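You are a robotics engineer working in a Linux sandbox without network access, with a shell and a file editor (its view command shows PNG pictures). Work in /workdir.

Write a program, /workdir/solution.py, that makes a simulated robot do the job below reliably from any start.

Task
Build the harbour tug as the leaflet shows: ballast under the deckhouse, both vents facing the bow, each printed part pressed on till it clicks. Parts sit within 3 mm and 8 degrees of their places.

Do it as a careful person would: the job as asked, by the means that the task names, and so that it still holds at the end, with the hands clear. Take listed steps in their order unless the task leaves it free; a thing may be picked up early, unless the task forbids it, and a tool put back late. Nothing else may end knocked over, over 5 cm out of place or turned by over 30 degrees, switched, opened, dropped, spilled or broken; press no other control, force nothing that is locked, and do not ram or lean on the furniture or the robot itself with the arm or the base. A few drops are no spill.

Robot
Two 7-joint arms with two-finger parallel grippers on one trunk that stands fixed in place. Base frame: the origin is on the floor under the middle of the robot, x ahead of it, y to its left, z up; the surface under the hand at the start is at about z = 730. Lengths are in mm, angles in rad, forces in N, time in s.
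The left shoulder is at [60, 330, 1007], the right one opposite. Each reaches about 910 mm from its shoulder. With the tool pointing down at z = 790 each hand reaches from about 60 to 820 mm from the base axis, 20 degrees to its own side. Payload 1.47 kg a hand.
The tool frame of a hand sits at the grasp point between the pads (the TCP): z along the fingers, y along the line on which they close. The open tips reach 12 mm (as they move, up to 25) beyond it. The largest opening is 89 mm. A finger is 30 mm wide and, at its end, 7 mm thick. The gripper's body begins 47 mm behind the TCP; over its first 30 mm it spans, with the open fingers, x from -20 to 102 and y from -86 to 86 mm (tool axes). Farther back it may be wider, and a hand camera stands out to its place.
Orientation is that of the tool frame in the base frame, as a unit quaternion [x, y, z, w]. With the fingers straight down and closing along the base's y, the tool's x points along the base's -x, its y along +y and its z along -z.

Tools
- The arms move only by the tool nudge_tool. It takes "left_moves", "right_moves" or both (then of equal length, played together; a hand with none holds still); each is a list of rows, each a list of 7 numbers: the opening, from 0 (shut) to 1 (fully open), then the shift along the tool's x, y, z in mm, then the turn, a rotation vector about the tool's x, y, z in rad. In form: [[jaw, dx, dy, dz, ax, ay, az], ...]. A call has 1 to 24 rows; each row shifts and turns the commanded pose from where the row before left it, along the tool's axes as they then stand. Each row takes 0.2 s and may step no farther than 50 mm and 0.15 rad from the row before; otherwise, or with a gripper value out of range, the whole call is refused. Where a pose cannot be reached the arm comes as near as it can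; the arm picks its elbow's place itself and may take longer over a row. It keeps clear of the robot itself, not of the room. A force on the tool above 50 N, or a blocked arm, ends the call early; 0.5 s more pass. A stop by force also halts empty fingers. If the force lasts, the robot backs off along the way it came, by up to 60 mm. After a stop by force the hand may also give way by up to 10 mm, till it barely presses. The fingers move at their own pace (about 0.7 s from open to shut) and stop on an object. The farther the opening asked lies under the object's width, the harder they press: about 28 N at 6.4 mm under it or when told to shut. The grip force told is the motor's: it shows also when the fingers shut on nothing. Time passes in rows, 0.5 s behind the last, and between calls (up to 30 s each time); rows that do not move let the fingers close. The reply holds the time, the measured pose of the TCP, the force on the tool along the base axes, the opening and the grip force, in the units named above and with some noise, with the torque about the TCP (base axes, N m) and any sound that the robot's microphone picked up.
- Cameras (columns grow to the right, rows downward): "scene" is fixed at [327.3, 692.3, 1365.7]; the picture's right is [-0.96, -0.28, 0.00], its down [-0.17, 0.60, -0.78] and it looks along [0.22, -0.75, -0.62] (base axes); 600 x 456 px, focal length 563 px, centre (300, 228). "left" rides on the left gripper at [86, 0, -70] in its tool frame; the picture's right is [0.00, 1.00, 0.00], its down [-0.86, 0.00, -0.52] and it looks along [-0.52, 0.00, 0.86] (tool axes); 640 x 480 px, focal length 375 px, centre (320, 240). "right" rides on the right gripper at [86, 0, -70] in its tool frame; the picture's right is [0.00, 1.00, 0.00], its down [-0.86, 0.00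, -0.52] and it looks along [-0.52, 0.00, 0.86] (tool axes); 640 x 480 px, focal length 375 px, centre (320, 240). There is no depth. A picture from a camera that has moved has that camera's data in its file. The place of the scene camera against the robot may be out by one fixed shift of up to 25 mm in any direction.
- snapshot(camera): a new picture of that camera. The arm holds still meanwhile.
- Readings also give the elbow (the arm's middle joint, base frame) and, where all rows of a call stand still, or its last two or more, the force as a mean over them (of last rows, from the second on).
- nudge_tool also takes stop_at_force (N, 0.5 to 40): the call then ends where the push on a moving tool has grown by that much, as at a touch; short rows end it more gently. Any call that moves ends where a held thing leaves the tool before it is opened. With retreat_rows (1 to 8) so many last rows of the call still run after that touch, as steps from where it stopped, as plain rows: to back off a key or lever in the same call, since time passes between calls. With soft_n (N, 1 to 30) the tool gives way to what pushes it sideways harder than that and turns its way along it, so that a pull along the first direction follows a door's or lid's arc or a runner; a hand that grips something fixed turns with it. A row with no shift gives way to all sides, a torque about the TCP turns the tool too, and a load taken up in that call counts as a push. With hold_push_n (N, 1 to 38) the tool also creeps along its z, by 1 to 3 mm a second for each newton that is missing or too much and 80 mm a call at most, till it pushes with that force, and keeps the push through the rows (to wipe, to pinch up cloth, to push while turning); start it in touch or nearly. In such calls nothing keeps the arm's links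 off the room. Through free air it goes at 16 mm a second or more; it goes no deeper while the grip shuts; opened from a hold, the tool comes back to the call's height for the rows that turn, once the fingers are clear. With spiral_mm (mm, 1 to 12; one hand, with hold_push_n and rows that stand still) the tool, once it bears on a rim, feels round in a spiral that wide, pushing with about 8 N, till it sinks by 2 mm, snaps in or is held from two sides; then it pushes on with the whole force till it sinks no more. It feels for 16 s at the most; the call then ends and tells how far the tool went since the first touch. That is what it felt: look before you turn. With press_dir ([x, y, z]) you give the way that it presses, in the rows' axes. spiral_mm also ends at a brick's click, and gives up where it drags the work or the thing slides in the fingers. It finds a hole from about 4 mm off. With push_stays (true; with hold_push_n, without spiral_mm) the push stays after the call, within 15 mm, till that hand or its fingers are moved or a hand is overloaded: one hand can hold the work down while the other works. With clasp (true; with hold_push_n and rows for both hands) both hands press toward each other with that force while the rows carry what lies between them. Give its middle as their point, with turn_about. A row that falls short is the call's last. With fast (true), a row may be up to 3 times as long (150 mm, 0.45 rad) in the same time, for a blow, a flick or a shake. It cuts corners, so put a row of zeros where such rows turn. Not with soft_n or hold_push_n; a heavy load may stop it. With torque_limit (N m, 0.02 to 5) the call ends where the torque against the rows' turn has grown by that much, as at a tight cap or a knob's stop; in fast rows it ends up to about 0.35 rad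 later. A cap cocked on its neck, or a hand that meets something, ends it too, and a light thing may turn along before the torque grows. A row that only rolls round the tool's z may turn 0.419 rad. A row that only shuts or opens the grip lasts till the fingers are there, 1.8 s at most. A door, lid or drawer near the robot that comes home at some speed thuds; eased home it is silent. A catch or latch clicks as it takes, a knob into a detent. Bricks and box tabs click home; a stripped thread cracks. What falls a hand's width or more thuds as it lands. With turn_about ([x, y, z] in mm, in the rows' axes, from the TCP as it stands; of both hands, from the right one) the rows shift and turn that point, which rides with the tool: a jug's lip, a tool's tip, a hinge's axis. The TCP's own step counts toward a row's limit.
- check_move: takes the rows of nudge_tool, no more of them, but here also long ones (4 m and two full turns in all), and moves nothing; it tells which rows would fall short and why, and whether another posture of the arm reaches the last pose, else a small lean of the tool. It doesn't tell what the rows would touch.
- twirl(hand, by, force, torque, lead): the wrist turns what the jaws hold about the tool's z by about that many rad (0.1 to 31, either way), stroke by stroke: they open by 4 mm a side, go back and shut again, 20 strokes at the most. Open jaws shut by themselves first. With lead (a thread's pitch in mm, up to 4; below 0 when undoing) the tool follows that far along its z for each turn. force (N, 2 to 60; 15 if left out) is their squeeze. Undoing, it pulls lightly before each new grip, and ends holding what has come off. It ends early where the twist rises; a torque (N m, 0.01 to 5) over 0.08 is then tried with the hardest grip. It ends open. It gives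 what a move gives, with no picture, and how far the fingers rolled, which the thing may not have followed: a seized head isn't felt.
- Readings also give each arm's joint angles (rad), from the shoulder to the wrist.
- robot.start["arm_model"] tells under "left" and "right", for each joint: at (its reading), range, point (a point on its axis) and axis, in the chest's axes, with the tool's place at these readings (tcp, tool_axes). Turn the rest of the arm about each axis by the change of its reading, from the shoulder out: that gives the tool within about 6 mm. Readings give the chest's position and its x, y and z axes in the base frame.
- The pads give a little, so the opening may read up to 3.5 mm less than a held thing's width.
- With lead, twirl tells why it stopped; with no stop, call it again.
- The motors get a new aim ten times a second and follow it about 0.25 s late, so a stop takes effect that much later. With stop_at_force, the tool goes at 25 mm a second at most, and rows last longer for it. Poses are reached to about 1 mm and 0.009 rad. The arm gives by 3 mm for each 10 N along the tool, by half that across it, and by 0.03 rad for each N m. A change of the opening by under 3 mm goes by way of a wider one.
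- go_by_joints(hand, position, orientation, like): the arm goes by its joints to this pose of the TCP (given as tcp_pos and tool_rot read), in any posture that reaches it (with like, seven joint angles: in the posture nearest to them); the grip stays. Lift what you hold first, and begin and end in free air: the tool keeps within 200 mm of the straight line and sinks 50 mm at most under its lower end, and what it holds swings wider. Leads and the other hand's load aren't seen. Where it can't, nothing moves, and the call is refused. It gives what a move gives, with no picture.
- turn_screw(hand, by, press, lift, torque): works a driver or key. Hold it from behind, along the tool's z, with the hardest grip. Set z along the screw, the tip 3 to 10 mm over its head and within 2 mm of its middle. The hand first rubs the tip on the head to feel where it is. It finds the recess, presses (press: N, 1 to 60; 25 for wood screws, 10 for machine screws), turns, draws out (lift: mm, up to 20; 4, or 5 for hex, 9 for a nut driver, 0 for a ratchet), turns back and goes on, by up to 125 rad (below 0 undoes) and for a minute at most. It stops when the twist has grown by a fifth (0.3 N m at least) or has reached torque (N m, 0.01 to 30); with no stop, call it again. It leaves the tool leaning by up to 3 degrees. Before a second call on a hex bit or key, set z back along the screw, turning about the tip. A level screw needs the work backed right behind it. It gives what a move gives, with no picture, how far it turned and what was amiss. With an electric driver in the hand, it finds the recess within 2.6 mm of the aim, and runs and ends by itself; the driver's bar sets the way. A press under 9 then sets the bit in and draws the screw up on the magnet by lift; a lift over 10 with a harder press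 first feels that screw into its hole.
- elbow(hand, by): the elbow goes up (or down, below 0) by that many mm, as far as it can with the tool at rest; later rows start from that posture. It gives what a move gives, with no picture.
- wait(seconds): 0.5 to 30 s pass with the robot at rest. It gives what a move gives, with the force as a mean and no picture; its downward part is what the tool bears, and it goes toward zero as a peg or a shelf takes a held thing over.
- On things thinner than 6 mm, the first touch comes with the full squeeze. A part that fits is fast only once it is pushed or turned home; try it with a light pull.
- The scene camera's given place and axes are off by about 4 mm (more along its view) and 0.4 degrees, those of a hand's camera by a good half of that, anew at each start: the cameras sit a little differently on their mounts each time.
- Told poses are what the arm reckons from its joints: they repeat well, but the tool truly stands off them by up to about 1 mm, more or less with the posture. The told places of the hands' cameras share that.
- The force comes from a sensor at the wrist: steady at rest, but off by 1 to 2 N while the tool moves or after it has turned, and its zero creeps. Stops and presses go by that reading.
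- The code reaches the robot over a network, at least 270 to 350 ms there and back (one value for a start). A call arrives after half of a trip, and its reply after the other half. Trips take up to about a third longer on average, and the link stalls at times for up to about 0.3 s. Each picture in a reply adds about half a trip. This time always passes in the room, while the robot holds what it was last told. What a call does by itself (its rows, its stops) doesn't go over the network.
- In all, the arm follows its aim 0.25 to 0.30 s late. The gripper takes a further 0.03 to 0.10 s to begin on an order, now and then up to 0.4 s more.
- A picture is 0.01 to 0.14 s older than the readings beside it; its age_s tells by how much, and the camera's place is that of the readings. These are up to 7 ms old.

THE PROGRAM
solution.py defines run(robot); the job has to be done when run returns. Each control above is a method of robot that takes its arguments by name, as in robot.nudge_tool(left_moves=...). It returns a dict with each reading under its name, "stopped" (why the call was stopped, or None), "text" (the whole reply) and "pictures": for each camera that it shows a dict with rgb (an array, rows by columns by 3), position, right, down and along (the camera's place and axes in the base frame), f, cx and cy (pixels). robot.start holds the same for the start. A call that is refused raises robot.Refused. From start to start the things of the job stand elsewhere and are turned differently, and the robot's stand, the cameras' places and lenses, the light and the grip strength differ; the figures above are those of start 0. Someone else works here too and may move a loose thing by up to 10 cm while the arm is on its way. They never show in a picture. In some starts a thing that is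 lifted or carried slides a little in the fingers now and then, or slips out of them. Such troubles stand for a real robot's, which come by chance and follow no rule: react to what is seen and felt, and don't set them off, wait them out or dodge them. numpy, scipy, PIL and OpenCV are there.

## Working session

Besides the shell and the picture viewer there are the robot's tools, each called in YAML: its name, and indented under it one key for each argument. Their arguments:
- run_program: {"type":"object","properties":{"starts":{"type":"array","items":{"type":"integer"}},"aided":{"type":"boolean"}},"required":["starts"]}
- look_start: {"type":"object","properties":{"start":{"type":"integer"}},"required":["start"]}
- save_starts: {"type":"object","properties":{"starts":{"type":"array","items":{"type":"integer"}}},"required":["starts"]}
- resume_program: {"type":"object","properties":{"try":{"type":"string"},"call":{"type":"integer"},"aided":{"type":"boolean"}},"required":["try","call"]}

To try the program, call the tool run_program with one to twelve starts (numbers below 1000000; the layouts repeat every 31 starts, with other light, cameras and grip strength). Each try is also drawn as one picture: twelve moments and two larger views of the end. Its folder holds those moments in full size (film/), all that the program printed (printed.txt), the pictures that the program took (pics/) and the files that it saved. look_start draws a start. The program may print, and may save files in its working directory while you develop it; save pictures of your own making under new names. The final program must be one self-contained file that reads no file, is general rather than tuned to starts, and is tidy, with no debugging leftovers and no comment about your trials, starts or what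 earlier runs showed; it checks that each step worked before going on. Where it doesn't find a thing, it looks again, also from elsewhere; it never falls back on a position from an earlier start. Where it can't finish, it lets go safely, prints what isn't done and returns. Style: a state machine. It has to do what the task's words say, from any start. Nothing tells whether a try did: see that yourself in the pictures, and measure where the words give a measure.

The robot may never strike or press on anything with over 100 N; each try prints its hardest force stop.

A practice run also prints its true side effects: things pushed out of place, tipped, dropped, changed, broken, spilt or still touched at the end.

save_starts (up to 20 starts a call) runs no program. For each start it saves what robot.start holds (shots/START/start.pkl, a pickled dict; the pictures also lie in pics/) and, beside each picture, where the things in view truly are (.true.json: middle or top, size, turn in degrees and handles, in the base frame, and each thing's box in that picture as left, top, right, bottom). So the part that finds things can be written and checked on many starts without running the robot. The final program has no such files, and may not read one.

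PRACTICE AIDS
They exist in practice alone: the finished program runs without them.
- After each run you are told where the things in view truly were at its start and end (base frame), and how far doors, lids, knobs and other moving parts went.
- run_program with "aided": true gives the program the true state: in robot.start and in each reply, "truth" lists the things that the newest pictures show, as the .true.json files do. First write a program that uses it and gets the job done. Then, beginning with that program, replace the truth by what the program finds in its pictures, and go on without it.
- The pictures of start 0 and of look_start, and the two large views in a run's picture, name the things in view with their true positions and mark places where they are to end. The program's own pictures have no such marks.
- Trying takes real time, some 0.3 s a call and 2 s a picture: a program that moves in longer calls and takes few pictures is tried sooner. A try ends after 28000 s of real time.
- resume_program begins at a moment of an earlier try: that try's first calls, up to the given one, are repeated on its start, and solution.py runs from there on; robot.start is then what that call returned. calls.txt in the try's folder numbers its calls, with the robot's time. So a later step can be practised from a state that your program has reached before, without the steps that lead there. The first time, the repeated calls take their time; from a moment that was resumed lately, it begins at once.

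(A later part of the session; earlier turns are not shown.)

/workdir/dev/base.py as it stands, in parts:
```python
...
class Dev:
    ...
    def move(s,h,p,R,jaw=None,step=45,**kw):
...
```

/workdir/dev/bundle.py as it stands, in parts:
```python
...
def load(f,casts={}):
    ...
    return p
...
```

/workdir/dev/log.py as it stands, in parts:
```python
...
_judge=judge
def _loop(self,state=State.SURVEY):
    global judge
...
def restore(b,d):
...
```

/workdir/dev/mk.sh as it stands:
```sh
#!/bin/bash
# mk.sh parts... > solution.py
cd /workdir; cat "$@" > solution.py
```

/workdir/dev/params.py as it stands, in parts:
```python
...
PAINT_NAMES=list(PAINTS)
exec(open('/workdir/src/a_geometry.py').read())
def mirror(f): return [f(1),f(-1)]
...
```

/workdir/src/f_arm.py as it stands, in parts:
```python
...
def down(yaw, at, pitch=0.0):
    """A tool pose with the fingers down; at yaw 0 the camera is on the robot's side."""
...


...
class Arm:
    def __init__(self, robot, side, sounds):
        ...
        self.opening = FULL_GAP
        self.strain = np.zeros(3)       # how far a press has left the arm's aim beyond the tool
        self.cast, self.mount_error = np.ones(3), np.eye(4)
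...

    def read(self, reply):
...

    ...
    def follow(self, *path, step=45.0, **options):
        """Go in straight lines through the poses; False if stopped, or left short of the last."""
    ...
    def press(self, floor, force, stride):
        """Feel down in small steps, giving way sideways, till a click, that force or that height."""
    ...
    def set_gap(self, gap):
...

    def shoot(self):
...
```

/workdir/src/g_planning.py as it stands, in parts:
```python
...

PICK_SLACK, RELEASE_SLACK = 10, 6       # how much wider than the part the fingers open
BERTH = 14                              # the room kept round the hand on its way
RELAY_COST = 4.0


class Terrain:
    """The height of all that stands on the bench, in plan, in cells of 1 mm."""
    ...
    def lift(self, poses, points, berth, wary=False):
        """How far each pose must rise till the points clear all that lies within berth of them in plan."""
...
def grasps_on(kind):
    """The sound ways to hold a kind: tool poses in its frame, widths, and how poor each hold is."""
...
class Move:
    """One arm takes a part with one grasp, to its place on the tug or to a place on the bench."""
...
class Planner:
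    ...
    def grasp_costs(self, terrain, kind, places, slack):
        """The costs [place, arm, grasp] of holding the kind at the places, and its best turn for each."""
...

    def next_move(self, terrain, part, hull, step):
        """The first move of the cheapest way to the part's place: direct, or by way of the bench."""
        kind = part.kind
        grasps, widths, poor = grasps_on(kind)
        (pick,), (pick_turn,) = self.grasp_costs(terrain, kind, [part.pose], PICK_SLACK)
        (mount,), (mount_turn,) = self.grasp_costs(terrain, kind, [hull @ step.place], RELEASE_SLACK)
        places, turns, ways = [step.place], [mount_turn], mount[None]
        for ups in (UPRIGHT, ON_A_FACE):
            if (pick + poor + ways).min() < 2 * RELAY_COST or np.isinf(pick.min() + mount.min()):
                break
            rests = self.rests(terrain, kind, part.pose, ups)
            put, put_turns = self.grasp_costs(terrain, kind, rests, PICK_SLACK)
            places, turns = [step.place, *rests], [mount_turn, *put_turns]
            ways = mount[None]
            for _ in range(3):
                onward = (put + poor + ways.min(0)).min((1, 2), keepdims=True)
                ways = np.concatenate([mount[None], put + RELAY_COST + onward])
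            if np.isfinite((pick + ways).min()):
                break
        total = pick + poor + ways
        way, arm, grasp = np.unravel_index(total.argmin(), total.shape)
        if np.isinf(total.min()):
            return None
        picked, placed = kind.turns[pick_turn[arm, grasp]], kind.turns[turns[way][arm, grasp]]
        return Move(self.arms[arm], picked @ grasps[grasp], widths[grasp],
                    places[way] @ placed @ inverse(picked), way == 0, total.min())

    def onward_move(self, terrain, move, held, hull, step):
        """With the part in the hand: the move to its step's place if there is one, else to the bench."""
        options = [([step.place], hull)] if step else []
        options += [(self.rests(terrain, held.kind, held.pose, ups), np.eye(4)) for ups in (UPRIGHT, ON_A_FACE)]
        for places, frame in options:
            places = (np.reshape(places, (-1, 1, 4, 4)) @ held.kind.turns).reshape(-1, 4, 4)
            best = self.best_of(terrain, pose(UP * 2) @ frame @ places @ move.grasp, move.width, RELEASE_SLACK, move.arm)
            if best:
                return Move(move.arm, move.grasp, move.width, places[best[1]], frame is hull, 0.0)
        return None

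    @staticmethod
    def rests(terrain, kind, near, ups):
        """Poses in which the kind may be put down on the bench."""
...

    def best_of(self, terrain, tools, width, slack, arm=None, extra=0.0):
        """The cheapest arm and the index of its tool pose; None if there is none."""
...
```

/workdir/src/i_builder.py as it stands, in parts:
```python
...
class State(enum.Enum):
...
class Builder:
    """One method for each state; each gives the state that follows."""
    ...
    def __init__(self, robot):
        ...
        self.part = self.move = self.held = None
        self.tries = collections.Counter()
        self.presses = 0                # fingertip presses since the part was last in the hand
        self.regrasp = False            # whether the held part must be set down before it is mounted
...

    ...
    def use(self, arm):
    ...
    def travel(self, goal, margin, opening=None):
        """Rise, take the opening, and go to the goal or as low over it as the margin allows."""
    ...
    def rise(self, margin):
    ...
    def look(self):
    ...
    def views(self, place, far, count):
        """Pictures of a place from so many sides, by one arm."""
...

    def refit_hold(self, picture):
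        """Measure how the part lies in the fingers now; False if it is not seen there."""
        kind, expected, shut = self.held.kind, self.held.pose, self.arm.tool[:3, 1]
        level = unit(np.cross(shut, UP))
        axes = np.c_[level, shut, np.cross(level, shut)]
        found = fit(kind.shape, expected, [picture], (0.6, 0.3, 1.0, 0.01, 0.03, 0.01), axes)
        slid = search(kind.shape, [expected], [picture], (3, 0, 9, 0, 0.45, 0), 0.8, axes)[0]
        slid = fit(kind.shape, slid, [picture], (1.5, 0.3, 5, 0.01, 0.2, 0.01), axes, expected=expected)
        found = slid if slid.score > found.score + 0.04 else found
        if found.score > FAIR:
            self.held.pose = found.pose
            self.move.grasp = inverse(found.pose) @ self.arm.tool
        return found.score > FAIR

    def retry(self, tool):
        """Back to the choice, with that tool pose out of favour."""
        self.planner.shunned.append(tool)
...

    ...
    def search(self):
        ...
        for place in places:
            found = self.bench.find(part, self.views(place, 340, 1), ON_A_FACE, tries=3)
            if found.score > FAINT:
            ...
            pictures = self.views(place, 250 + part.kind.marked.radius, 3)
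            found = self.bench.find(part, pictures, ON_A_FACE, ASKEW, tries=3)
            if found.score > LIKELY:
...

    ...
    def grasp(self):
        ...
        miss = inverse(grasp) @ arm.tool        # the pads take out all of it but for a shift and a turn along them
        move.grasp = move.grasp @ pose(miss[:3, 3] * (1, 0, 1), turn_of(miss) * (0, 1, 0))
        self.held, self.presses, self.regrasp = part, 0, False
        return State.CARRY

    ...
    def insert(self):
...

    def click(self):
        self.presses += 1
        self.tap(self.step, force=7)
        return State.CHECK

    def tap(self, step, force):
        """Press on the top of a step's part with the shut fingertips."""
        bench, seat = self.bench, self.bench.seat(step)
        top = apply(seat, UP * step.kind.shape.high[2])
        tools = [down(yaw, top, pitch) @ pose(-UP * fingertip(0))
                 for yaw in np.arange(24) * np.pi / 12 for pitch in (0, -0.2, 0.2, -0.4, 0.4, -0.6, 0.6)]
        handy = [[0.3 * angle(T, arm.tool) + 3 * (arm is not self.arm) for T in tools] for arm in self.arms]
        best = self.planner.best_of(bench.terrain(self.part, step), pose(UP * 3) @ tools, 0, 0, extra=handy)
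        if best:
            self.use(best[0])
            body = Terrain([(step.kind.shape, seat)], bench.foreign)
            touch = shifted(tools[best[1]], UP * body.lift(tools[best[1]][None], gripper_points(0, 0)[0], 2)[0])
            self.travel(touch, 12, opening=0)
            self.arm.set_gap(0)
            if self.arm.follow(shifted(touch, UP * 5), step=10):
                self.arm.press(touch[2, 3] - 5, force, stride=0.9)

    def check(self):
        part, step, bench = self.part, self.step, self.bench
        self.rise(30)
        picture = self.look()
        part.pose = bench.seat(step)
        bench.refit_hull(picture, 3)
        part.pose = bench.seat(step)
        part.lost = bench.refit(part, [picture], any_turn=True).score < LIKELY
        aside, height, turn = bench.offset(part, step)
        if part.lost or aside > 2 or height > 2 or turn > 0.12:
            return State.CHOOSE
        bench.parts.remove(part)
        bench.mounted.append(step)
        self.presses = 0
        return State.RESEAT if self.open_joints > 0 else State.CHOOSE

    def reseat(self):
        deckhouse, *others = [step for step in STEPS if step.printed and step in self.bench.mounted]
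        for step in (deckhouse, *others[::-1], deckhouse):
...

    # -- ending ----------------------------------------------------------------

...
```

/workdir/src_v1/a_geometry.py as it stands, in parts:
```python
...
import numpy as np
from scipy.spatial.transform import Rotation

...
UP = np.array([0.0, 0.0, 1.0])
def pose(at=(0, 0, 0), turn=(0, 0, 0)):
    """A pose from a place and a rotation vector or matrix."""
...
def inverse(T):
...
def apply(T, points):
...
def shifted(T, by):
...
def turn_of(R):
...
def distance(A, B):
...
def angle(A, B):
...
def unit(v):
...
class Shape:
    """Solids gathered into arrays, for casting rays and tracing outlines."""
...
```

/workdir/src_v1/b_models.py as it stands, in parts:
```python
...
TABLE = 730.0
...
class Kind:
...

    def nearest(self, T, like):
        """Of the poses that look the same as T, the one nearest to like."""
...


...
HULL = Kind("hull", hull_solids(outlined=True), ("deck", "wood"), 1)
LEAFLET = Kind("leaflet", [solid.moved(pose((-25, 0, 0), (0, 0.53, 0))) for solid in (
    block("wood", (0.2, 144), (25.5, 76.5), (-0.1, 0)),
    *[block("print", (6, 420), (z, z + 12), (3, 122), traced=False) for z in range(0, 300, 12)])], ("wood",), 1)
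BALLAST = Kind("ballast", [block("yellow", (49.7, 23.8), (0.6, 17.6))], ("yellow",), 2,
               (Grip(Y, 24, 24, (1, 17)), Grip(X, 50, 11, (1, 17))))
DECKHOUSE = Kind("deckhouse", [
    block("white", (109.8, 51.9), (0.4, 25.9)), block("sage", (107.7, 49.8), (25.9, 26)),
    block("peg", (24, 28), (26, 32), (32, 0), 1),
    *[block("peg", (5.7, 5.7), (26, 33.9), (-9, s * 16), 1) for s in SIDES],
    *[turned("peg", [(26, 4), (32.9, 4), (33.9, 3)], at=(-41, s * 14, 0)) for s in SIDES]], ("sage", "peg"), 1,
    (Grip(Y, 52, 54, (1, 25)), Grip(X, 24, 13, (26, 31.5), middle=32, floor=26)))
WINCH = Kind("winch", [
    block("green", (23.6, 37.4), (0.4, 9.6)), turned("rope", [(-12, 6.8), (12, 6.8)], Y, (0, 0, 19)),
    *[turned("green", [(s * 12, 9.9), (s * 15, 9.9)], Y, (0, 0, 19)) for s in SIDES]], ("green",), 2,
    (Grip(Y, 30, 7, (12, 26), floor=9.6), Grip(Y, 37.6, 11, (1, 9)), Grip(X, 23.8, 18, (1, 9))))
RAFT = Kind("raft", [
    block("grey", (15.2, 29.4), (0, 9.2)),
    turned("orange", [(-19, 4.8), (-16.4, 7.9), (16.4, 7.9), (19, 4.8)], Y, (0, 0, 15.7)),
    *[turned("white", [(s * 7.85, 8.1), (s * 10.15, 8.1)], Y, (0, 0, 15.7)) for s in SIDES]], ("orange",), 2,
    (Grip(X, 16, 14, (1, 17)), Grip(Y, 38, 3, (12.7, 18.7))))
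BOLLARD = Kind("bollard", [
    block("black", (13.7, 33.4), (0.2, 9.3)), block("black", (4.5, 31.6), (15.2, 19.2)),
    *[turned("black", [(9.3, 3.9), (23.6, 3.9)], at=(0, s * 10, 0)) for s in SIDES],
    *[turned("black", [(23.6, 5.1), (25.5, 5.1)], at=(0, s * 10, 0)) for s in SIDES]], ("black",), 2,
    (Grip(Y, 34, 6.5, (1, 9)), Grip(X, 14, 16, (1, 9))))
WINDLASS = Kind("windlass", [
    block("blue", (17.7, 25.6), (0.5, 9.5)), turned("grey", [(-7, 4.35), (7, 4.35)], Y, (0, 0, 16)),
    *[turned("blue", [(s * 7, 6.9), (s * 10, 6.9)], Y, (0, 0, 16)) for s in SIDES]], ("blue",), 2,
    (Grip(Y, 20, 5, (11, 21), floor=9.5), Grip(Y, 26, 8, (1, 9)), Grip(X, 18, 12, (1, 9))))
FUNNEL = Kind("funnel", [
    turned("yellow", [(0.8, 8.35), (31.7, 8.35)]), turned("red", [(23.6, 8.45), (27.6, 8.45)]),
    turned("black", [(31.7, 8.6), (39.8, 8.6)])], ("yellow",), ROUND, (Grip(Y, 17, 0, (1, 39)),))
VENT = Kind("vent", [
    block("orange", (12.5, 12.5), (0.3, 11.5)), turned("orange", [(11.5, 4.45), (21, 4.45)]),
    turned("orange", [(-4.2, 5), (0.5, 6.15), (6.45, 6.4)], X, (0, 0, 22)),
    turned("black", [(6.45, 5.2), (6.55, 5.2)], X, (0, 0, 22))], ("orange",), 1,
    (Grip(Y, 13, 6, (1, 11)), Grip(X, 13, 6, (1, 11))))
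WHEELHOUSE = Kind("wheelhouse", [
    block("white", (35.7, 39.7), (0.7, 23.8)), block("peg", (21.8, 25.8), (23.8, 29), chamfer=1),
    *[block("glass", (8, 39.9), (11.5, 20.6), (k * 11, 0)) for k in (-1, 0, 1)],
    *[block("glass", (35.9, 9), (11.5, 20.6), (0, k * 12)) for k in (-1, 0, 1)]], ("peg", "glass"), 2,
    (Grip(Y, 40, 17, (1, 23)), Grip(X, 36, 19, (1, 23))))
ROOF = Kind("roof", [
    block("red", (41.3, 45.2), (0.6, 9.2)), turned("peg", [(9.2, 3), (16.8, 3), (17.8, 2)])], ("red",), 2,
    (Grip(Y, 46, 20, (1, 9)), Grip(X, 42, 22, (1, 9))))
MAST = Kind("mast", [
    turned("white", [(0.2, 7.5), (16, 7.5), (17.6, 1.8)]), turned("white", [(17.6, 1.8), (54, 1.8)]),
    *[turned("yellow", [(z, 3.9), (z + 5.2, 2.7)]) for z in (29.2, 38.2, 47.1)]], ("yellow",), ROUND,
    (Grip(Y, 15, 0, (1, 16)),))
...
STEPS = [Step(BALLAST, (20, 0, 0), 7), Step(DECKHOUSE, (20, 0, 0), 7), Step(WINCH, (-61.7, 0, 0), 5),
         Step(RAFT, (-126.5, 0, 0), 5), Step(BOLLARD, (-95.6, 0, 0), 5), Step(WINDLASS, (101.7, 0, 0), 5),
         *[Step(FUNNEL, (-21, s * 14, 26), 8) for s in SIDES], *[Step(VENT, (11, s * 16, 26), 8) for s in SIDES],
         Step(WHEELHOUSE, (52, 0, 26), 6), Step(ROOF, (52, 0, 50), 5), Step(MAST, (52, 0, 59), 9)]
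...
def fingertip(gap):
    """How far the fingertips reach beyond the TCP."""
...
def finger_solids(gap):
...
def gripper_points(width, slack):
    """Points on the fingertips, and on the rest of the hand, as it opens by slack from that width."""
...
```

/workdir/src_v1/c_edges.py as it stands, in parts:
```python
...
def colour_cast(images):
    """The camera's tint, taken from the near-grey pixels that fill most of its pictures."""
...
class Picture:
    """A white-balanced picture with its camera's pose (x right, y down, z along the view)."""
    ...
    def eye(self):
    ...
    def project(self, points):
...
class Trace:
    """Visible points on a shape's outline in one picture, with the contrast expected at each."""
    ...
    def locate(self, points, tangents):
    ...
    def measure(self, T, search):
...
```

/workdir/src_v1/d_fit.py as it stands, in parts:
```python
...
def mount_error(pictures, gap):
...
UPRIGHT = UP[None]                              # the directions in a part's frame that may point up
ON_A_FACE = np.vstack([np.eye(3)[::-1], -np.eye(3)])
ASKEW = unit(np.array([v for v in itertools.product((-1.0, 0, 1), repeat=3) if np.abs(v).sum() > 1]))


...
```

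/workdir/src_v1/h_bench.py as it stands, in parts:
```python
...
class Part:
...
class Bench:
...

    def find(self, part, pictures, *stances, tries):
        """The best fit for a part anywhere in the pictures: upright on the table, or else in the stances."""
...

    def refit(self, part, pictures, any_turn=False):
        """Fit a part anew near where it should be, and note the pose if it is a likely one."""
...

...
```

```bash
cd /workdir; sed -n 470,477p runs/021_start8/calls.txt; cat > dev/x7.py <<'EOF'

def run(robot):
    b=Builder(robot); restore(b,pickle.load(open('/workdir/runs/021_start8/state_0449.pkl','rb')))
    a=b.arm=b.arms[1]
    a.set_gap(19); print(a.gap,a.force,a.tool[:3,3]); a.shoot()
EOF
dev/mk.sh src/[a-i]_*.py dev/log.py dev/x7.py; ls runs/023_start8/pics
```

```text
470 837.8 s nudge_tool
471 838.9 s nudge_tool
472 840.0 s nudge_tool
473 841.1 s nudge_tool
474 842.1 s nudge_tool
475 843.9 s nudge_tool
476 845.4 s nudge_tool
477 846.9 s nudge_tool
523_left.json
523_left.png
525_left.json
525_left.png
527_left.json
527_left.png
529_left.json
529_left.png
```

resume_program:
  try: "021_start8"
  call: 474

```text
start 8: the program ran to its end; ended at 845 s after 2 calls; force stops 0; side effects: none; picture: runs/024_start8/film.png
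truly, at the start (base frame, mm): tug hull middle [451.0, 145.0, 757.0], turned -4.0 degrees; ballast block middle [648.0, 414.0, 739.0], turned 4.0 degrees; deckhouse middle [357.0, 292.0, 747.0], turned -34.0 degrees; towing winch middle [631.0, 267.0, 744.0], turned -114.0 degrees; towing bollard middle [732.0, 333.0, 743.0], turned 178.0 degrees; life raft middle [706.0, 50.0, 742.0], turned 41.0 degrees; anchor windlass middle [674.0, 164.0, 741.0], turned 55.0 degrees; tug funnel middle [499.0, 13.0, 750.0], turned 171.0 degrees; tug funnel middle [637.0, -62.0, 750.0], turned 102.0 degrees; cowl vent middle [660.0, 84.0, 744.0], turned 105.0 degrees; cowl vent middle [725.0, -184.0, 744.0], turned -7.0 degrees; wheelhouse middle [574.0, -96.0, 744.0], turned 43.0 degrees; wheelhouse roof middle [439.0, -316.0, 739.0], turned -161.0 degrees; lamp mast middle [544.0, 39.0, 757.0], turned -25.0 degrees
truly, at the end (base frame, mm): tug hull middle [451.0, 144.0, 757.0], turned -4.0 degrees; deckhouse middle [471.0, 143.0, 789.0], turned -4.0 degrees; towing winch middle [389.0, 149.0, 787.0], turned -4.0 degrees; towing bollard middle [355.0, 152.0, 785.0], turned 175.0 degrees; life raft middle [324.0, 154.0, 784.0], turned 176.0 degrees; anchor windlass middle [552.0, 137.0, 784.0], turned 176.0 degrees; tug funnel middle [429.0, 132.0, 818.0], turned -84.0 degrees; tug funnel middle [431.0, 160.0, 818.0], turned -169.0 degrees; cowl vent middle [460.0, 127.0, 814.0], turned -4.0 degrees; cowl vent middle [463.0, 159.0, 812.0], turned -4.0 degrees; wheelhouse middle [574.0, -96.0, 744.0], turned 43.0 degrees; wheelhouse roof middle [439.0, -316.0, 739.0], turned -161.0 degrees; lamp mast middle [544.0, 39.0, 757.0], turned -25.0 degrees; corner post middle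 [530.0, -655.0, 766.0], turned -82.0 degrees; corner post middle [536.0, -593.0, 766.0], turned 10.0 degrees; corner post middle [530.0, -531.0, 766.0], turned -96.0 degrees
       ['heard: pop'] [1.2 1.  0.4]
18.7 [1.2 1.  0.4] [459.9 126.9 827.8]
```

```bash
cd /workdir; cat > dev/ed.py <<'EOF'
def sub(f,a,b,n=1):
    f='/workdir/src/'+f; s=open(f).read(); assert s.count(a)>=1,(f,a); open(f,'w').write(s.replace(a,b,n))
def span(f,a,b,new):
    f='/workdir/src/'+f; s=open(f).read(); i=s.index(a); j=s.index(b,i) if b else len(s); open(f,'w').write(s[:i]+new+s[j:])
EOF
python - <<'EOF'
import sys; sys.path.insert(0,'dev')
from ed import *
sub('f_arm.py','self.strain','self.lead',99)
sub('f_arm.py',"self.lead = np.zeros(3)       # how","self.lead = np.zeros(3)         # how")
sub('a_geometry.py','from scipy.spatial.transform','from scipy.spatial import ConvexHull\nfrom scipy.spatial.transform')
sub('b_models.py','''    def nearest(self, T, like):''','''    def stances(self, margin):
        """The directions in its frame that point up when it rests on a face, with its weight so far inside it."""
        volumes = [ConvexHull(solid.corners).volume for solid in self.solids]
        centre = np.average([solid.corners.mean(0) for solid in self.solids], 0, volumes)
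        faces = ConvexHull(self.shape.corners).equations
        normals, depths = faces[:, :3], -faces @ np.r_[centre, 1]
        cosines = normals @ normals.T
        inside = (depths - depths[:, None] * cosines) / np.sqrt(np.maximum(1 - cosines ** 2, 1e-9))
        room = np.where(np.abs(cosines) > 0.997, np.inf, inside).min(1)
        ups = [UP]
        for face in np.argsort(-room):
            if room[face] > margin and (self.turns[:, :3, :3] @ -normals[face] @ np.transpose(ups)).max() < 0.98:
                ups.append(-normals[face])
        return np.array(ups)

    def nearest(self, T, like):''')
EOF
cat > dev/lib.py <<'EOF'
import glob,pickle,sys,time,json,os
for f in sorted(glob.glob('/workdir/src/[a-h]_*.py')): exec(compile(open(f).read(),f,'exec'))
from PIL import Image
def overlay(p,shape,T,others=(),half=None,size=420):
    tr=Trace(p,shape,T,[*p.hand,*others])
    pts=apply(T,tr.points); px,ac=tr.locate(pts,tr.tangents@T[:3,:3].T)
    allp=p.project(apply(T,shape.corners)).clip(0,640)
    lo,hi=allp.min(0),allp.max(0); c=(lo+hi)/2; half=half or max(hi-lo)/2+8; s=size/2/half
    M=np.array([[s,0,size/2-s*c[0]],[0,s,size/2-s*c[1]]])
    im=cv2.warpAffine(np.clip(p.image,0,1.1)**.7*235,M,(size,size),flags=cv2.INTER_CUBIC).clip(0,255).astype(np.uint8)[:,:,::-1].copy()
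    _,_,miss,w=tr.measure(T,2)
    for q,m,ww in zip(px@M[:,:2].T+M[:,2],miss,w):
        cv2.circle(im,tuple((q*8).astype(int)),8,(0,255,0) if abs(m)<.6 and ww>.08 else ((0,0,255) if ww>.08 else (255,255,0)),-1,cv2.LINE_AA,3)
    return im
def sheet(ims,cols,path='/workdir/dev/m.png'):
    ims=list(ims); ims+=[np.zeros_like(ims[0])]*(-len(ims)%cols)
    cv2.imwrite(path,np.vstack([np.hstack(ims[i:i+cols]) for i in range(0,len(ims),cols)]))
def shot_of(f):
    d=json.load(open(f[:-4]+'.json')); d['rgb']=np.array(Image.open(f).convert('RGB')); return d
def files_of(run): return [f for f in sorted(glob.glob(f'/workdir/runs/{run}/pics/*.png'),key=lambda f:int(os.path.basename(f).split('_')[0])) if not os.path.basename(f).startswith('000')]
def survey_of(run,n=8):
    fs=files_of(run)[:n]; out=[]
    for h in('right','left'):
        shots=[shot_of(f) for f in fs if h in os.path.basename(f)]
        cast=colour_cast([s['rgb'] for s in shots]); E=mount_error([Picture(s,h,cast) for s in shots[:3]],88.8)
        for s in shots:
            p=Picture(s,h,cast,E); p.hand=[(Shape(finger_solids(88.8)),p.tool)]; out.append(p)
    return out
def show(p): return (np.clip(p.image,0,1.1)**.8*230).clip(0,255).astype(np.uint8)[:,:,::-1].copy()
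ALLT=pickle.load(open('/workdir/dev/allt.pkl','rb'))
SURVEYS=['018_start%d'%s for s in (100,103,105,109,111,113,121,123,126)]
KIND={'hull':HULL,'block':BALLAST,'deckhouse':DECKHOUSE,'winch':WINCH,'bollard':BOLLARD,'raft':RAFT,'windlass':WINDLASS,'funnel':FUNNEL,'vent':VENT,'wheelhouse':WHEELHOUSE,'roof':ROOF,'mast':MAST}
def truth_of(L): return [(KIND[t['name'].split()[-1]],pose((*t['centre'][:2],730),(0,0,np.radians(t['yaw'])))) for t in ALLT[L%31] if t['name'].split()[-1] in KIND]
np.set_printoptions(suppress=True,linewidth=200,precision=2)
def draw(p,things,im=None):
    im=show(p) if im is None else im
    for sh,T in things:
        tr=Trace(p,sh,T,p.hand)
        for q in p.project(apply(T,tr.points)): cv2.circle(im,tuple((q*8).astype(int)),4,(0,255,0),-1,cv2.LINE_AA,3)
    return im
EOF
OMP_NUM_THREADS=1 python - <<'EOF'
exec(open('/workdir/dev/lib.py').read())
for k in list(KIND.values())[1:]:
    print(k.name, 'loose',k.stances(-1.0).round(2).tolist()); print('     firm',k.stances(2).round(2).tolist())
EOF
cat dev/p1.py
```

```text
ballast loose [[0.0, 0.0, 1.0], [-0.0, 0.0, -1.0], [-1.0, -0.0, -0.0], [0.0, -1.0, -0.0]]
     firm [[0.0, 0.0, 1.0], [-0.0, 0.0, -1.0], [-1.0, -0.0, -0.0], [0.0, -1.0, -0.0]]
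deckhouse loose [[0.0, 0.0, 1.0], [-0.04, 0.0, -1.0], [1.0, -0.0, 0.0], [0.0, 1.0, -0.0], [0.0, -1.0, -0.0], [-1.0, -0.0, -0.0], [0.0, -0.7, -0.71], [0.0, 0.7, -0.71]]
     firm [[0.0, 0.0, 1.0], [-0.04, 0.0, -1.0], [1.0, -0.0, 0.0], [0.0, 1.0, -0.0], [0.0, -1.0, -0.0], [-1.0, -0.0, -0.0]]
winch loose [[0.0, 0.0, 1.0], [0.0, -0.98, -0.19], [-0.99, -0.0, -0.17], [0.0, 0.0, -1.0]]
     firm [[0.0, 0.0, 1.0], [0.0, -0.98, -0.19], [-0.99, -0.0, -0.17]]
bollard loose [[0.0, 0.0, 1.0], [-0.0, 0.0, -1.0], [0.0, -1.0, -0.09], [-0.99, -0.0, -0.11], [-0.37, 0.9, -0.23], [0.37, 0.9, -0.23]]
     firm [[0.0, 0.0, 1.0], [-0.0, 0.0, -1.0]]
raft loose [[0.0, 0.0, 1.0], [1.0, 0.0, 0.03], [-0.0, -0.93, 0.37], [0.0, -0.0, -1.0], [0.0, 1.0, -0.0], [-0.38, -0.0, -0.92], [-0.24, -0.94, 0.24], [-0.24, 0.94, 0.24]]
     firm [[0.0, 0.0, 1.0], [1.0, 0.0, 0.03], [-0.0, -0.93, 0.37]]
windlass loose [[0.0, 0.0, 1.0], [-0.0, 0.98, -0.21], [0.0, 0.0, -1.0], [0.0, -1.0, -0.0], [1.0, -0.0, 0.0], [0.97, -0.0, -0.25]]
     firm [[0.0, 0.0, 1.0]]
funnel loose [[0.0, 0.0, 1.0], [-0.0, 0.0, -1.0], [0.38, -0.92, 0.01]]
     firm [[0.0, 0.0, 1.0], [-0.0, 0.0, -1.0]]
vent loose [[0.0, 0.0, 1.0], [-1.0, 0.0, 0.02], [0.01, 1.0, -0.0], [0.01, -1.0, 0.0], [0.99, -0.0, -0.13], [0.24, -0.0, -0.97]]
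     firm [[0.0, 0.0, 1.0], [-1.0, 0.0, 0.02], [0.01, 1.0, -0.0], [0.01, -1.0, 0.0], [0.99, -0.0, -0.13]]
wheelhouse loose [[0.0, 0.0, 1.0], [-0.0, 0.0, -1.0], [-0.0, 1.0, 0.01], [1.0, 0.0, 0.01], [-0.55, -0.0, -0.84]]
     firm [[0.0, 0.0, 1.0], [-0.0, 0.0, -1.0], [-0.0, 1.0, 0.01], [1.0, 0.0, 0.01]]
roof loose [[0.0, 0.0, 1.0], [1.0, -0.0, -0.0], [0.0, -1.0, -0.0], [0.42, 0.0, -0.91], [-0.0, -0.39, -0.92], [-0.0, 0.0, -1.0], [-0.2, 0.2, -0.96], [0.2, 0.2, -0.96]]
     firm [[0.0, 0.0, 1.0], [1.0, -0.0, -0.0], [0.0, -1.0, -0.0], [0.42, 0.0, -0.91], [-0.0, -0.39, -0.92]]
mast loose [[0.0, 0.0, 1.0], [0.0, -0.0, -1.0], [0.7, 0.7, -0.11]]
     firm [[0.0, 0.0, 1.0]]
from lib import *
class R: start=pickle.load(open(sorted(glob.glob('/workdir/shots/*/start.pkl'))[0],'rb'))
arms=[Arm(R,h) for h in('left','right')]
@dataclass(eq=False)
class Part:
    kind: Kind
    pose: np.ndarray
F=np.zeros((500,750),bool); F[:60]=True
t0=time.time()
for k in KIND.values():
    if k.grips: print(k.name,len(grasps_on(k)[0]),round(time.time()-t0,1),end='; ')
print([len(x) for x in gripper_points(20,10)])
for L in map(int,sys.argv[1:]):
    th=truth_of(L); H=[T for k,T in th if k is HULL][0]; parts=[Part(k,T) for k,T in th if k is not HULL]
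    leaf=pose((865,-60,730)); done=[]; pl=Planner(arms); out=[]; t0=time.time()
    for st in STEPS:
        for n in range(4):
            best=None
            for p in parts:
                if p.kind is not st.kind: continue
                ter=Terrain([(HULL.shape,H),*[(s.kind.shape,H@s.place) for s in done],*[(q.kind.shape,q.pose) for q in parts if q is not p]],F)
                m=pl.next_move(ter,p,H,st)
                if m and (best is None or m.cost<best[0].cost): best=m,p
            if best is None: out.append(f'{st.kind.name}:NONE'); break
            m,p=best; T=p.pose@m.grasp
            out.append(f"{st.kind.name[:4]}{'' if m.mounts else '>'}{m.arm.side[0]}{m.width:.0f}/{np.degrees(np.arccos(-T[2,2].clip(-1,1))):.0f}°/{m.cost:.1f}")
            if m.mounts: parts.remove(p); break
            p.pose=m.to
        done.append(st)
    print(L,round(time.time()-t0),' '.join(out),flush=True)
```

```bash
cd /workdir; python - <<'EOF'
import sys; sys.path.insert(0,'dev')
from ed import *
sub('b_models.py','''    def stances(self, margin):
        """The directions in its frame that point up when it rests on a face, with its weight so far inside it."""
''','''    @functools.cached_property
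    def stances(self):
        """The directions in its frame that may point up when it lies still on the table."""
''')
sub('b_models.py','room[face] > margin','room[face] > 0.3')
sub('d_fit.py','''ON_A_FACE = np.vstack([np.eye(3)[::-1], -np.eye(3)])
ASKEW = unit(np.array([v for v in itertools.product((-1.0, 0, 1), repeat=3) if np.abs(v).sum() > 1]))
''','''ASKEW = unit(np.array([v for v in itertools.product((-1.0, 0, 1), repeat=3) if any(v)]))
''')
sub('g_planning.py','PICK_SLACK, RELEASE_SLACK = 10, 6       #','PICK_SLACK, RELEASE_SLACK = 10, 3.6     #')
span('g_planning.py','    def next_move(','    @staticmethod\n    def rests','''    def next_move(self, terrain, part, hull, step):
        """The first move of the cheapest way to the part's place; only what stands upright goes there directly."""
        kind = part.kind
        grasps, widths, poor = grasps_on(kind)
        (pick,), (pick_turn,) = self.grasp_costs(terrain, kind, [part.pose], PICK_SLACK)
        (mount,), (mount_turn,) = self.grasp_costs(terrain, kind, [hull @ step.place], RELEASE_SLACK)
        mount[:, grasps[:, 2, 2] > -np.cos(MOST_LEAN)] = np.inf
        direct = np.where(part.standing, mount, np.inf)
        places, turns, ways = [step.place], [mount_turn], direct[None]
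        for ups in (UPRIGHT, kind.stances):
            if (pick + poor + ways).min() < 2 * RELAY_COST or np.isinf(pick.min() + mount.min()):
                break
            rests = self.rests(terrain, kind, part.pose, ups)
            put, put_turns = self.grasp_costs(terrain, kind, rests, PICK_SLACK)
            last = np.array([np.where(T[2, 2] > 0.99, mount, np.inf) for T in rests])
            relays = np.full_like(put, np.inf)
            for _ in range(3):
                onward = (put + poor + np.minimum(last, relays.min(0))).min((1, 2), keepdims=True)
                relays = put + RELAY_COST + onward
            places, turns, ways = [step.place, *rests], [mount_turn, *put_turns], np.vstack([direct[None], relays])
            if np.isfinite((pick + ways).min()):
                break
        total = pick + poor + ways
        way, arm, grasp = np.unravel_index(total.argmin(), total.shape)
        if np.isinf(total.min()):
            return None
        picked, placed = kind.turns[pick_turn[arm, grasp]], kind.turns[turns[way][arm, grasp]]
        return Move(self.arms[arm], picked @ grasps[grasp], widths[grasp],
                    places[way] @ placed @ inverse(picked), way == 0, total.min())

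    def onward_move(self, terrain, move, held, hull, step):
        """With the part in the hand: the move to its step's place if there is one, else to the bench."""
        kind = held.kind
        options = [([step.place], hull)] if step else []
        options += [(self.rests(terrain, kind, held.pose, ups), np.eye(4)) for ups in (UPRIGHT, kind.stances)]
        for places, frame in options:
            places = (np.reshape(places, (-1, 1, 4, 4)) @ kind.turns).reshape(-1, 4, 4)
            best = self.best_of(terrain, pose(UP * 2) @ frame @ places @ move.grasp, move.width, RELEASE_SLACK, move.arm)
            if best:
                return Move(move.arm, move.grasp, move.width, places[best[1]], frame is hull, 0.0)
        return None

''')
sub('g_planning.py','RELAY_COST = 4.0\n','MOST_LEAN = 0.65                        # of the hand as it mounts a part\nRELAY_COST = 4.0\n')
span('h_bench.py','    def find(','    def refit(','''    def find(self, part, pictures, tries, lying=False, askew=False):
        """The best fit for a part anywhere in the pictures: upright on the table, or else lying or askew."""
        kind = Kind("tug", self.tug(True), HULL.marks, 1) if part is self.hull else part.kind
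        others = self.things(part, *[other for other in self.parts if other.lost])
        barred = self.foreign | (CELLS[..., 0] < 650 if kind is LEAFLET else self.beyond_reach)
        ground = cv2.morphologyEx(Terrain(others, self.foreign).heights, cv2.MORPH_OPEN, np.ones((17, 17)))
        ground = np.minimum(ground[::CELL, ::CELL], TABLE + 100)
        best = detect(kind, pictures, others, np.full_like(ground, TABLE), barred, UPRIGHT, tries)
        for wanted, ups, enough in ((lying, kind.stances, CERTAIN), (askew, ASKEW, SURE)):
            if wanted and kind.grips and best.score < enough:
                found = detect(kind, pictures, others, ground, barred, ups, tries)
                best = found if found.score > best.score + 0.03 else best
        return best

''')
B='i_builder.py'
sub(B,'self.views(place, 340, 1), ON_A_FACE, tries=3)','self.views(place, 340, 1), tries=3, lying=True)')
sub(B,'pictures, ON_A_FACE, ASKEW, tries=3)','pictures, tries=3, lying=True, askew=True)')
span(B,'    def refit_hold(','    def retry(','''    def refit_hold(self, picture):
        """Measure how the part lies in the fingers now; False if it is not seen there, or has swung round."""
        shape, taken, shut = self.held.kind.shape, self.arm.tool @ inverse(self.taken), self.arm.tool[:3, 1]
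        level = unit(np.cross(shut, UP))
        axes = np.c_[level, shut, np.cross(level, shut)]
        found = fit(shape, taken, [picture], (0.3, 0.3, 1.5, 0.01, 0.015, 0.01), axes)
        slid = search(shape, [shifted(taken, -5 * axes[:, 2])], [picture], (0, 0, 6.4, 0, 0.45, 0), 0.8, axes)[0]
        slid = fit(shape, slid, [picture], (0.3, 0.3, 5, 0.01, 0.2, 0.01), axes, expected=taken)
        moved = distance(slid.pose, found.pose) > 1.2 or angle(slid.pose, found.pose) > 0.1
        found = slid if moved and slid.score > found.score + 0.05 else found
        if found.score > FAIR:
            self.held.pose = found.pose
            self.move.grasp = inverse(found.pose) @ self.arm.tool
        return found.score > FAIR and angle(found.pose, taken) < 0.1

''')
sub(B,'''        move.grasp = move.grasp @ pose(miss[:3, 3] * (1, 0, 1), turn_of(miss) * (0, 1, 0))
        self.held, self.presses, self.regrasp = part, 0, False
''','''        self.taken = move.grasp = move.grasp @ pose(miss[:3, 3] * (1, 0, 1), turn_of(miss) * (0, 1, 0))
        self.held, self.presses, self.regrasp = part, 0, not move.mounts
''')
sub(B,'''        self.tries = collections.Counter()
''','''        self.taken = None               # the tool in the held part's frame as the fingers closed
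        self.tries = collections.Counter()
''')
span(B,'    def click(','    # -- ending','''    def click(self):
        self.presses += 1
        self.tap(self.step, force=7)
        return State.CHECK

    def check(self):
        part, step, bench = self.part, self.step, self.bench
        self.rise(30)
        picture = self.look()
        part.pose = bench.seat(step)
        bench.refit_hull(picture, 3)
        part.pose = bench.seat(step)
        found = bench.refit(part, [picture], any_turn=True)
        aside, height, turn = bench.offset(part, step)
        seen = found.score > LIKELY and aside < 2 and height < 2 and turn < 0.12
        heard = step.printed and self.open_joints < 0 and turn < 0.5
        if not (seen or heard):
            part.lost = True
            return State.CHOOSE
        bench.parts.remove(part)
        bench.mounted.append(step)
        self.presses = 0
        return State.RESEAT if self.open_joints > 0 else State.CHOOSE

    def reseat(self):
        deckhouse, *others = [step for step in STEPS if step.printed and step in self.bench.mounted]
        others.sort(key=lambda step: distance(step.place, self.bench.mounted[-1].place))
        for force, step in itertools.product((3, 7), (deckhouse, *others, deckhouse)):
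            if self.open_joints > 0:
                if step is deckhouse and any(other.stacked for other in others):
                    self.squeeze(step)
                else:
                    self.tap(step, force)
        self.unheard += self.open_joints
        return State.CHOOSE

    def tap(self, step, force):
        """Press on the top of a step's part with the shut fingertips, at its middle if that is free."""
        bench, seat = self.bench, self.bench.seat(step)
        ways = list(itertools.product(np.arange(24) * np.pi / 12, np.linspace(-0.6, 0.6, 7), (0, -25, 25)))
        tools = np.array([down(yaw, seat[:3, 3], pitch) @ pose((aside, 0, -fingertip(0))) for yaw, pitch, aside in ways])
        tools[:, 2, 3] += Terrain([(step.kind.shape, seat)], bench.foreign).lift(tools, gripper_points(0, 0)[0], 2)
        extra = [[0.3 * angle(T, arm.tool) + 3 * (arm is not self.arm) + abs(way[2]) / 5 for T, way in zip(tools, ways)]
                 for arm in self.arms]
        best = self.planner.best_of(bench.terrain(self.part, step), pose(UP) @ tools, 0, 0, extra=extra)
        if best:
            touch = tools[best[1]]
            self.use(best[0])
            self.travel(touch, 12, opening=0)
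            self.arm.set_gap(0)
            if self.arm.follow(shifted(touch, UP * 5), step=10):
                self.arm.press(touch[2, 3] - 5, force, stride=0.9)

    def squeeze(self, step):
        """Take a mounted part lightly between the pads, which seats a joint that cannot be reached from above."""
        kind, bench = step.kind, self.bench
        grasps, widths, poor = grasps_on(kind)
        (costs,), (turns,) = self.planner.grasp_costs(bench.terrain(step), kind, [bench.seat(step)], PICK_SLACK)
        side, best = np.unravel_index((costs + poor).argmin(), costs.shape)
        if np.isinf(costs[side, best]):
            return
        grasp = kind.turns[turns[side, best]] @ grasps[best]
        self.use(self.arms[side])
        self.travel(bench.seat(step) @ grasp, 20, widths[best] + PICK_SLACK)
        if bench.refit_hull(self.look(), 3):
            goal = bench.seat(step) @ grasp
            self.arm.follow(shifted(goal, UP * (self.arm.tool - goal)[2, 3]))
            if self.arm.follow(goal, step=8, stop_at_force=5):
                self.arm.set_gap(widths[best] - 3)
                self.arm.set_gap(widths[best] + PICK_SLACK)

''')
EOF
cat > dev/p1.py <<'EOF'
exec(open('/workdir/dev/lib.py').read())
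class R: start=pickle.load(open(sorted(glob.glob('/workdir/shots/*/start.pkl'))[0],'rb'))
arms=[Arm(R,h,collections.Counter()) for h in('left','right')]
F=np.zeros((500,750),bool); F[:60]=True
for L in map(int,sys.argv[1:]):
    th=truth_of(L); H=[T for k,T in th if k is HULL][0]; parts=[Part(k,T) for k,T in th if k is not HULL]
    done=[]; pl=Planner(arms); out=[]; t0=time.time()
    for st in STEPS:
        for n in range(4):
            best=None
            for p in parts:
                if p.kind is not st.kind: continue
                ter=Terrain([(HULL.shape,H),*[(s.kind.shape,H@s.place) for s in done],*[(q.kind.shape,q.pose) for q in parts if q is not p]],F)
                m=pl.next_move(ter,p,H,st)
                if m and (best is None or m.cost<best[0].cost): best=m,p
            if best is None: out.append(f'{st.kind.name}:NONE'); break
            m,p=best; T=p.pose@m.grasp
            if m.cost>3.5 or T[2,2]>-.9: out.append(f"{st.kind.name[:4]}{'' if m.mounts else '>'}{m.arm.side[0]}{m.width:.0f}/{np.degrees(np.arccos(-T[2,2].clip(-1,1))):.0f}°/{m.cost:.1f}")
            if m.mounts: parts.remove(p); break
            p.pose=m.to
        done.append(st)
    print(L,round(time.time()-t0),' '.join(out),flush=True)
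EOF
export OMP_NUM_THREADS=1; (timeout 560 python dev/p1.py $(seq 0 2 30) > /tmp/pa.txt 2>&1 &) ; timeout 560 python dev/p1.py $(seq 1 2 30) > /tmp/pb.txt 2>&1; sleep 15; cat /tmp/pa.txt /tmp/pb.txt
```

```text
0 14 ventl13/12°/5.0
2 5 wheer36/24°/3.8
4 4 ventr13/0°/3.6
6 4 
8 5 
10 5 
12 7 boll>l14/0°/7.1
14 5 
16 4 
18 5 deckl24/24°/3.8
20 5 raftl38/24°/3.7
22 5 
24 5 
26 5 
28 5 
30 5 raftr38/24°/3.9
1 12 
3 13 ventr13/12°/3.8 vent>l13/0°/7.5
5 3 deckl52/36°/3.7 ventr13/24°/4.7
7 4 
9 5 
11 5 roofr42/36°/4.4
13 4 ventl13/12°/4.0
15 5 
17 5 
19 5 ventl13/36°/5.1
21 5 
23 5 
25 17 vent>r13/60°/13.2
27 10 ventr13/24°/6.1
29 9 vent>l13/12°/8.6
```

```bash
cd /workdir; dev/mk.sh src/[a-i]_*.py dev/log.py; python -c "import ast;ast.parse(open('solution.py').read())"; sed -i 's/^def _loop(self,state=State.SURVEY):/import io,contextlib,sys\nLOG=None\ndef print(*a,**k):\n    global LOG\n    import builtins\n    if LOG is None: LOG=open("log.txt","w")\n    builtins.print(*a,file=LOG,flush=True)\n    s=" ".join(map(str,a))\n    if s.startswith(("The tug","Not m","Joints","!")): builtins.print(s)\ndef _loop(self,state=State.SURVEY):/' dev/log.py; dev/mk.sh src/[a-i]_*.py dev/log.py; cat > dev/brief.py <<'EOF'
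import sys,re,glob
# prints only the unusual lines of a run's log
for d in sys.argv[1:]:
  for d in sorted(glob.glob(f'/workdir/runs/{d}*')):
    L=open(d+'/log.txt').read().split('\n'); print('==',d.split('/')[-1]); seq=[]; cur=None
    AB=dict(SURVEY='Sv',CHOOSE='|',SEARCH='SEARCH',APPROACH='a',GRASP='g',CARRY='c',SET_DOWN='DOWN',ALIGN='l',INSERT='i',CLICK='k',CHECK='v',RESEAT='RESEAT',INSPECT='Insp',FINISH='Fin')
    out=''; last=None; head=''
    for l in L:
        w=l.split()
        if not w: continue
        if w[0] in AB:
            name=w[1] if not w[1].startswith('t=') else ''
            if name!=last: out+=' '+name+':'; last=name
            out+=AB[w[0]]; head=l
        elif 'pop' in l: out+='(pop)'
        elif 'snap' in l: out+='*'
        elif 'left the tool' in l: out+='(SLIP)'
        elif 'STOP' in l: out+='(stop)'
        elif 'short' in l: out+='(short)'
        elif w[0]=='judge': out+=' '+w[1]
        elif not l.startswith(' '): out+=' => '+l
    print(out); print('  ',head)
EOF
```

```text
(no output)
```

run_program:
  starts: [8,22,6]

```text
start 8: the program ran to its end; ended at 825 s after 492 calls; force stops 0; side effects: none; picture: runs/025_start8/film.png
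truly, at the start (base frame, mm): tug hull middle [451.0, 145.0, 757.0], turned -4.0 degrees; ballast block middle [648.0, 414.0, 739.0], turned 4.0 degrees; deckhouse middle [357.0, 292.0, 747.0], turned -34.0 degrees; towing winch middle [631.0, 267.0, 744.0], turned -114.0 degrees; towing bollard middle [732.0, 333.0, 743.0], turned 178.0 degrees; life raft middle [706.0, 50.0, 742.0], turned 41.0 degrees; anchor windlass middle [674.0, 164.0, 741.0], turned 55.0 degrees; tug funnel middle [499.0, 13.0, 750.0], turned 171.0 degrees; tug funnel middle [637.0, -62.0, 750.0], turned 102.0 degrees; cowl vent middle [660.0, 84.0, 744.0], turned 105.0 degrees; cowl vent middle [725.0, -184.0, 744.0], turned -7.0 degrees; wheelhouse middle [574.0, -96.0, 744.0], turned 43.0 degrees; wheelhouse roof middle [439.0, -316.0, 739.0], turned -161.0 degrees; lamp mast middle [544.0, 39.0, 757.0], turned -25.0 degrees
truly, at the end (base frame, mm): tug hull middle [451.0, 145.0, 757.0], turned -4.0 degrees; deckhouse middle [471.0, 143.0, 789.0], turned -5.0 degrees; towing winch middle [389.0, 150.0, 787.0], turned -4.0 degrees; towing bollard middle [355.0, 152.0, 785.0], turned 175.0 degrees; life raft middle [324.0, 155.0, 784.0], turned -4.0 degrees; anchor windlass middle [552.0, 137.0, 784.0], turned 176.0 degrees; tug funnel middle [429.0, 133.0, 818.0], turned 96.0 degrees; tug funnel middle [431.0, 160.0, 818.0], turned 144.0 degrees; cowl vent middle [460.0, 128.0, 812.0], turned -4.0 degrees; cowl vent middle [463.0, 160.0, 812.0], turned -5.0 degrees; wheelhouse middle [503.0, 141.0, 813.0], turned 175.0 degrees; wheelhouse roof middle [503.0, 141.0, 831.0], turned -5.0 degrees; lamp mast middle [503.0, 141.0, 859.0], turned 125.0 degrees; corner post middle [530.0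, -655.0, 766.0], turned -82.0 degrees; corner post middle [536.0, -593.0, 766.0], turned 10.0 degrees; corner post middle [530.0, -531.0, 766.0], turned -96.0 degrees
The tug is built.

start 22: the program ran to its end; ended at 837 s after 476 calls; force stops 0; side effects: none; picture: runs/025_start22/film.png
truly, at the start (base frame, mm): tug hull middle [523.0, 74.0, 757.0], turned 4.0 degrees; ballast block middle [537.0, 381.0, 739.0], turned 75.0 degrees; deckhouse middle [649.0, 235.0, 747.0], turned 95.0 degrees; towing winch middle [443.0, 310.0, 744.0], turned 47.0 degrees; towing bollard middle [759.0, 316.0, 743.0], turned -20.0 degrees; life raft middle [664.0, 461.0, 742.0], turned -50.0 degrees; anchor windlass middle [628.0, -282.0, 741.0], turned 177.0 degrees; tug funnel middle [690.0, -23.0, 750.0], turned -163.0 degrees; tug funnel middle [547.0, -93.0, 750.0], turned 46.0 degrees; cowl vent middle [618.0, 368.0, 744.0], turned 164.0 degrees; cowl vent middle [677.0, -84.0, 744.0], turned 128.0 degrees; wheelhouse middle [492.0, -268.0, 744.0], turned -94.0 degrees; wheelhouse roof middle [757.0, -194.0, 739.0], turned 1.0 degrees; lamp mast middle [543.0, -23.0, 757.0], turned -111.0 degrees; corner post middle [536.0, -369.0, 766.0], turned 82.0 degrees; corner post middle [530.0, -431.0, 766.0], turned -96.0 degrees
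truly, at the end (base frame, mm): tug hull middle [523.0, 74.0, 757.0], turned 4.0 degrees; deckhouse middle [542.0, 76.0, 789.0], turned 4.0 degrees; towing winch middle [461.0, 70.0, 787.0], turned -176.0 degrees; towing bollard middle [427.0, 68.0, 785.0], turned 4.0 degrees; life raft middle [396.0, 66.0, 784.0], turned 4.0 degrees; anchor windlass middle [624.0, 81.0, 784.0], turned -176.0 degrees; tug funnel middle [502.0, 59.0, 818.0], turned 20.0 degrees; tug funnel middle [501.0, 87.0, 818.0], turned -17.0 degrees; cowl vent middle [535.0, 59.0, 812.0], turned 4.0 degrees; cowl vent middle [532.0, 91.0, 812.0], turned 4.0 degrees; wheelhouse middle [574.0, 78.0, 813.0], turned 4.0 degrees; wheelhouse roof middle [574.0, 78.0, 831.0], turned 4.0 degrees; lamp mast middle [574.0, 78.0, 859.0], turned -32.0 degrees; corner post middle [530.0, -555.0, 766.0], turned -82.0 degrees; corner post middle [536.0, -493.0, 766.0], turned 10.0 degrees; corner post middle [530.0, -431.0, 766.0], turned -96.0 degrees
The tug is built.

start 6: the program ran to its end; ended at 1138 s after 671 calls; force stops 0; side effects: none; picture: runs/025_start6/film.png
truly, at the start (base frame, mm): tug hull middle [463.0, 70.0, 757.0], turned -1.0 degrees; ballast block middle [568.0, 211.0, 739.0], turned 39.0 degrees; deckhouse middle [625.0, 331.0, 747.0], turned 59.0 degrees; towing winch middle [404.0, 203.0, 744.0], turned 2.0 degrees; towing bollard middle [768.0, 351.0, 743.0], turned 132.0 degrees; life raft middle [628.0, -129.0, 742.0], turned -69.0 degrees; anchor windlass middle [666.0, -58.0, 741.0], turned 140.0 degrees; tug funnel middle [465.0, -225.0, 750.0], turned -16.0 degrees; tug funnel middle [753.0, -74.0, 750.0], turned 151.0 degrees; cowl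 vent middle [724.0, 1.0, 744.0], turned 39.0 degrees; cowl vent middle [542.0, -426.0, 744.0], turned -77.0 degrees; wheelhouse middle [616.0, -215.0, 744.0], turned -86.0 degrees; wheelhouse roof middle [750.0, -150.0, 739.0], turned -59.0 degrees; lamp mast middle [477.0, -136.0, 757.0], turned 157.0 degrees; clouded film middle [575.0, 580.0, 740.0], turned 0.0 degrees
truly, at the end (base frame, mm): tug hull middle [463.0, 70.0, 757.0], turned -1.0 degrees; deckhouse middle [483.0, 70.0, 789.0], turned -1.0 degrees; towing winch middle [401.0, 71.0, 787.0], turned -1.0 degrees; towing bollard middle [367.0, 72.0, 785.0], turned 179.0 degrees; life raft middle [336.0, 73.0, 784.0], turned -1.0 degrees; anchor windlass middle [565.0, 68.0, 784.0], turned -1.0 degrees; tug funnel middle [442.0, 84.0, 818.0], turned 26.0 degrees; tug funnel middle [442.0, 56.0, 818.0], turned -94.0 degrees; cowl vent middle [474.0, 54.0, 812.0], turned -1.0 degrees; cowl vent middle [474.0, 86.0, 812.0], turned -1.0 degrees; wheelhouse middle [515.0, 69.0, 813.0], turned 179.0 degrees; wheelhouse roof middle [515.0, 69.0, 831.0], turned -1.0 degrees; lamp mast middle [515.0, 69.0, 859.0], turned -135.0 degrees; clouded film middle [575.0, 580.0, 740.0], turned 0.0 degrees
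The tug is built.
```

```bash
cd /workdir; python dev/brief.py 025; cp -r src src_v2
```

```text
== 025_start22
 ballast:Sv|a|agcliv deckhouse:|agcli*v winch:|agcli*v raft:|agcli*v bollard:|agcli*v windlass:|agcli*v funnel:|agcl|cDOWN|agclik*v|agclik*v vent:|agclik*v|agcli(pop)k*v wheelhouse:RESEAT*|agclik*v roof:|agclik*v mast:|agclik*v :|Insp 0.30/336 0.40/201 0.48/201 0.32/146 0.40/73 0.39/130 0.40/140 0.41/110 0.43/119 0.41/104 0.80/153 0.53/178|Fin => The tug is built.
   FINISH  t=828 call=474 pic=97 cpu=117 {'snap': 13, 'pop': 1}
== 025_start6
 ballast:Sv|agcliv deckhouse:|agcli*v winch:|agcli*v raft:|agcli*v bollard:|a|agcl|cDOWN|agcli*v windlass:|agcli*v funnel:|agclik*v|agclik*v vent:|agcl|cDOWN|agcl|cDOWN|agclik*v|ag|SEARCH(short)|ag|SEARCH(short)|agcli(pop)k*v wheelhouse:RESEAT(pop)**|agclik*v roof:|agclik*v mast:|ag|SEARCH|agclik*v :|Insp 0.45/343 0.45/194 0.44/202 0.26/149 0.27/80 0.38/128 0.40/132 0.37/118 0.50/120 0.42/103 0.75/177 0.48/175|Fin => The tug is built.
   FINISH  t=1128 call=669 pic=128 cpu=141 {'snap': 14, 'pop': 2}
== 025_start8
 ballast:Sv|agcliv deckhouse:|agcli*v winch:|agcli*(pop)v raft:RESEAT*|agcl|cDOWN|agcli*v bollard:|agcli*v windlass:|agcli*v funnel:|agclik*v|agclik*v vent:|agclik*v|agclik*v wheelhouse:|agclik*v roof:|agclik*v mast:|agclik*v :|Insp 0.44/427 0.48/190 0.44/205 0.24/146 0.37/87 0.37/135 0.38/138 0.42/118 0.49/109 0.32/89 0.72/179 0.54/179|Fin => The tug is built.
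   FINISH  t=816 call=490 pic=93 cpu=121 {'snap': 13, 'pop': 1}
```

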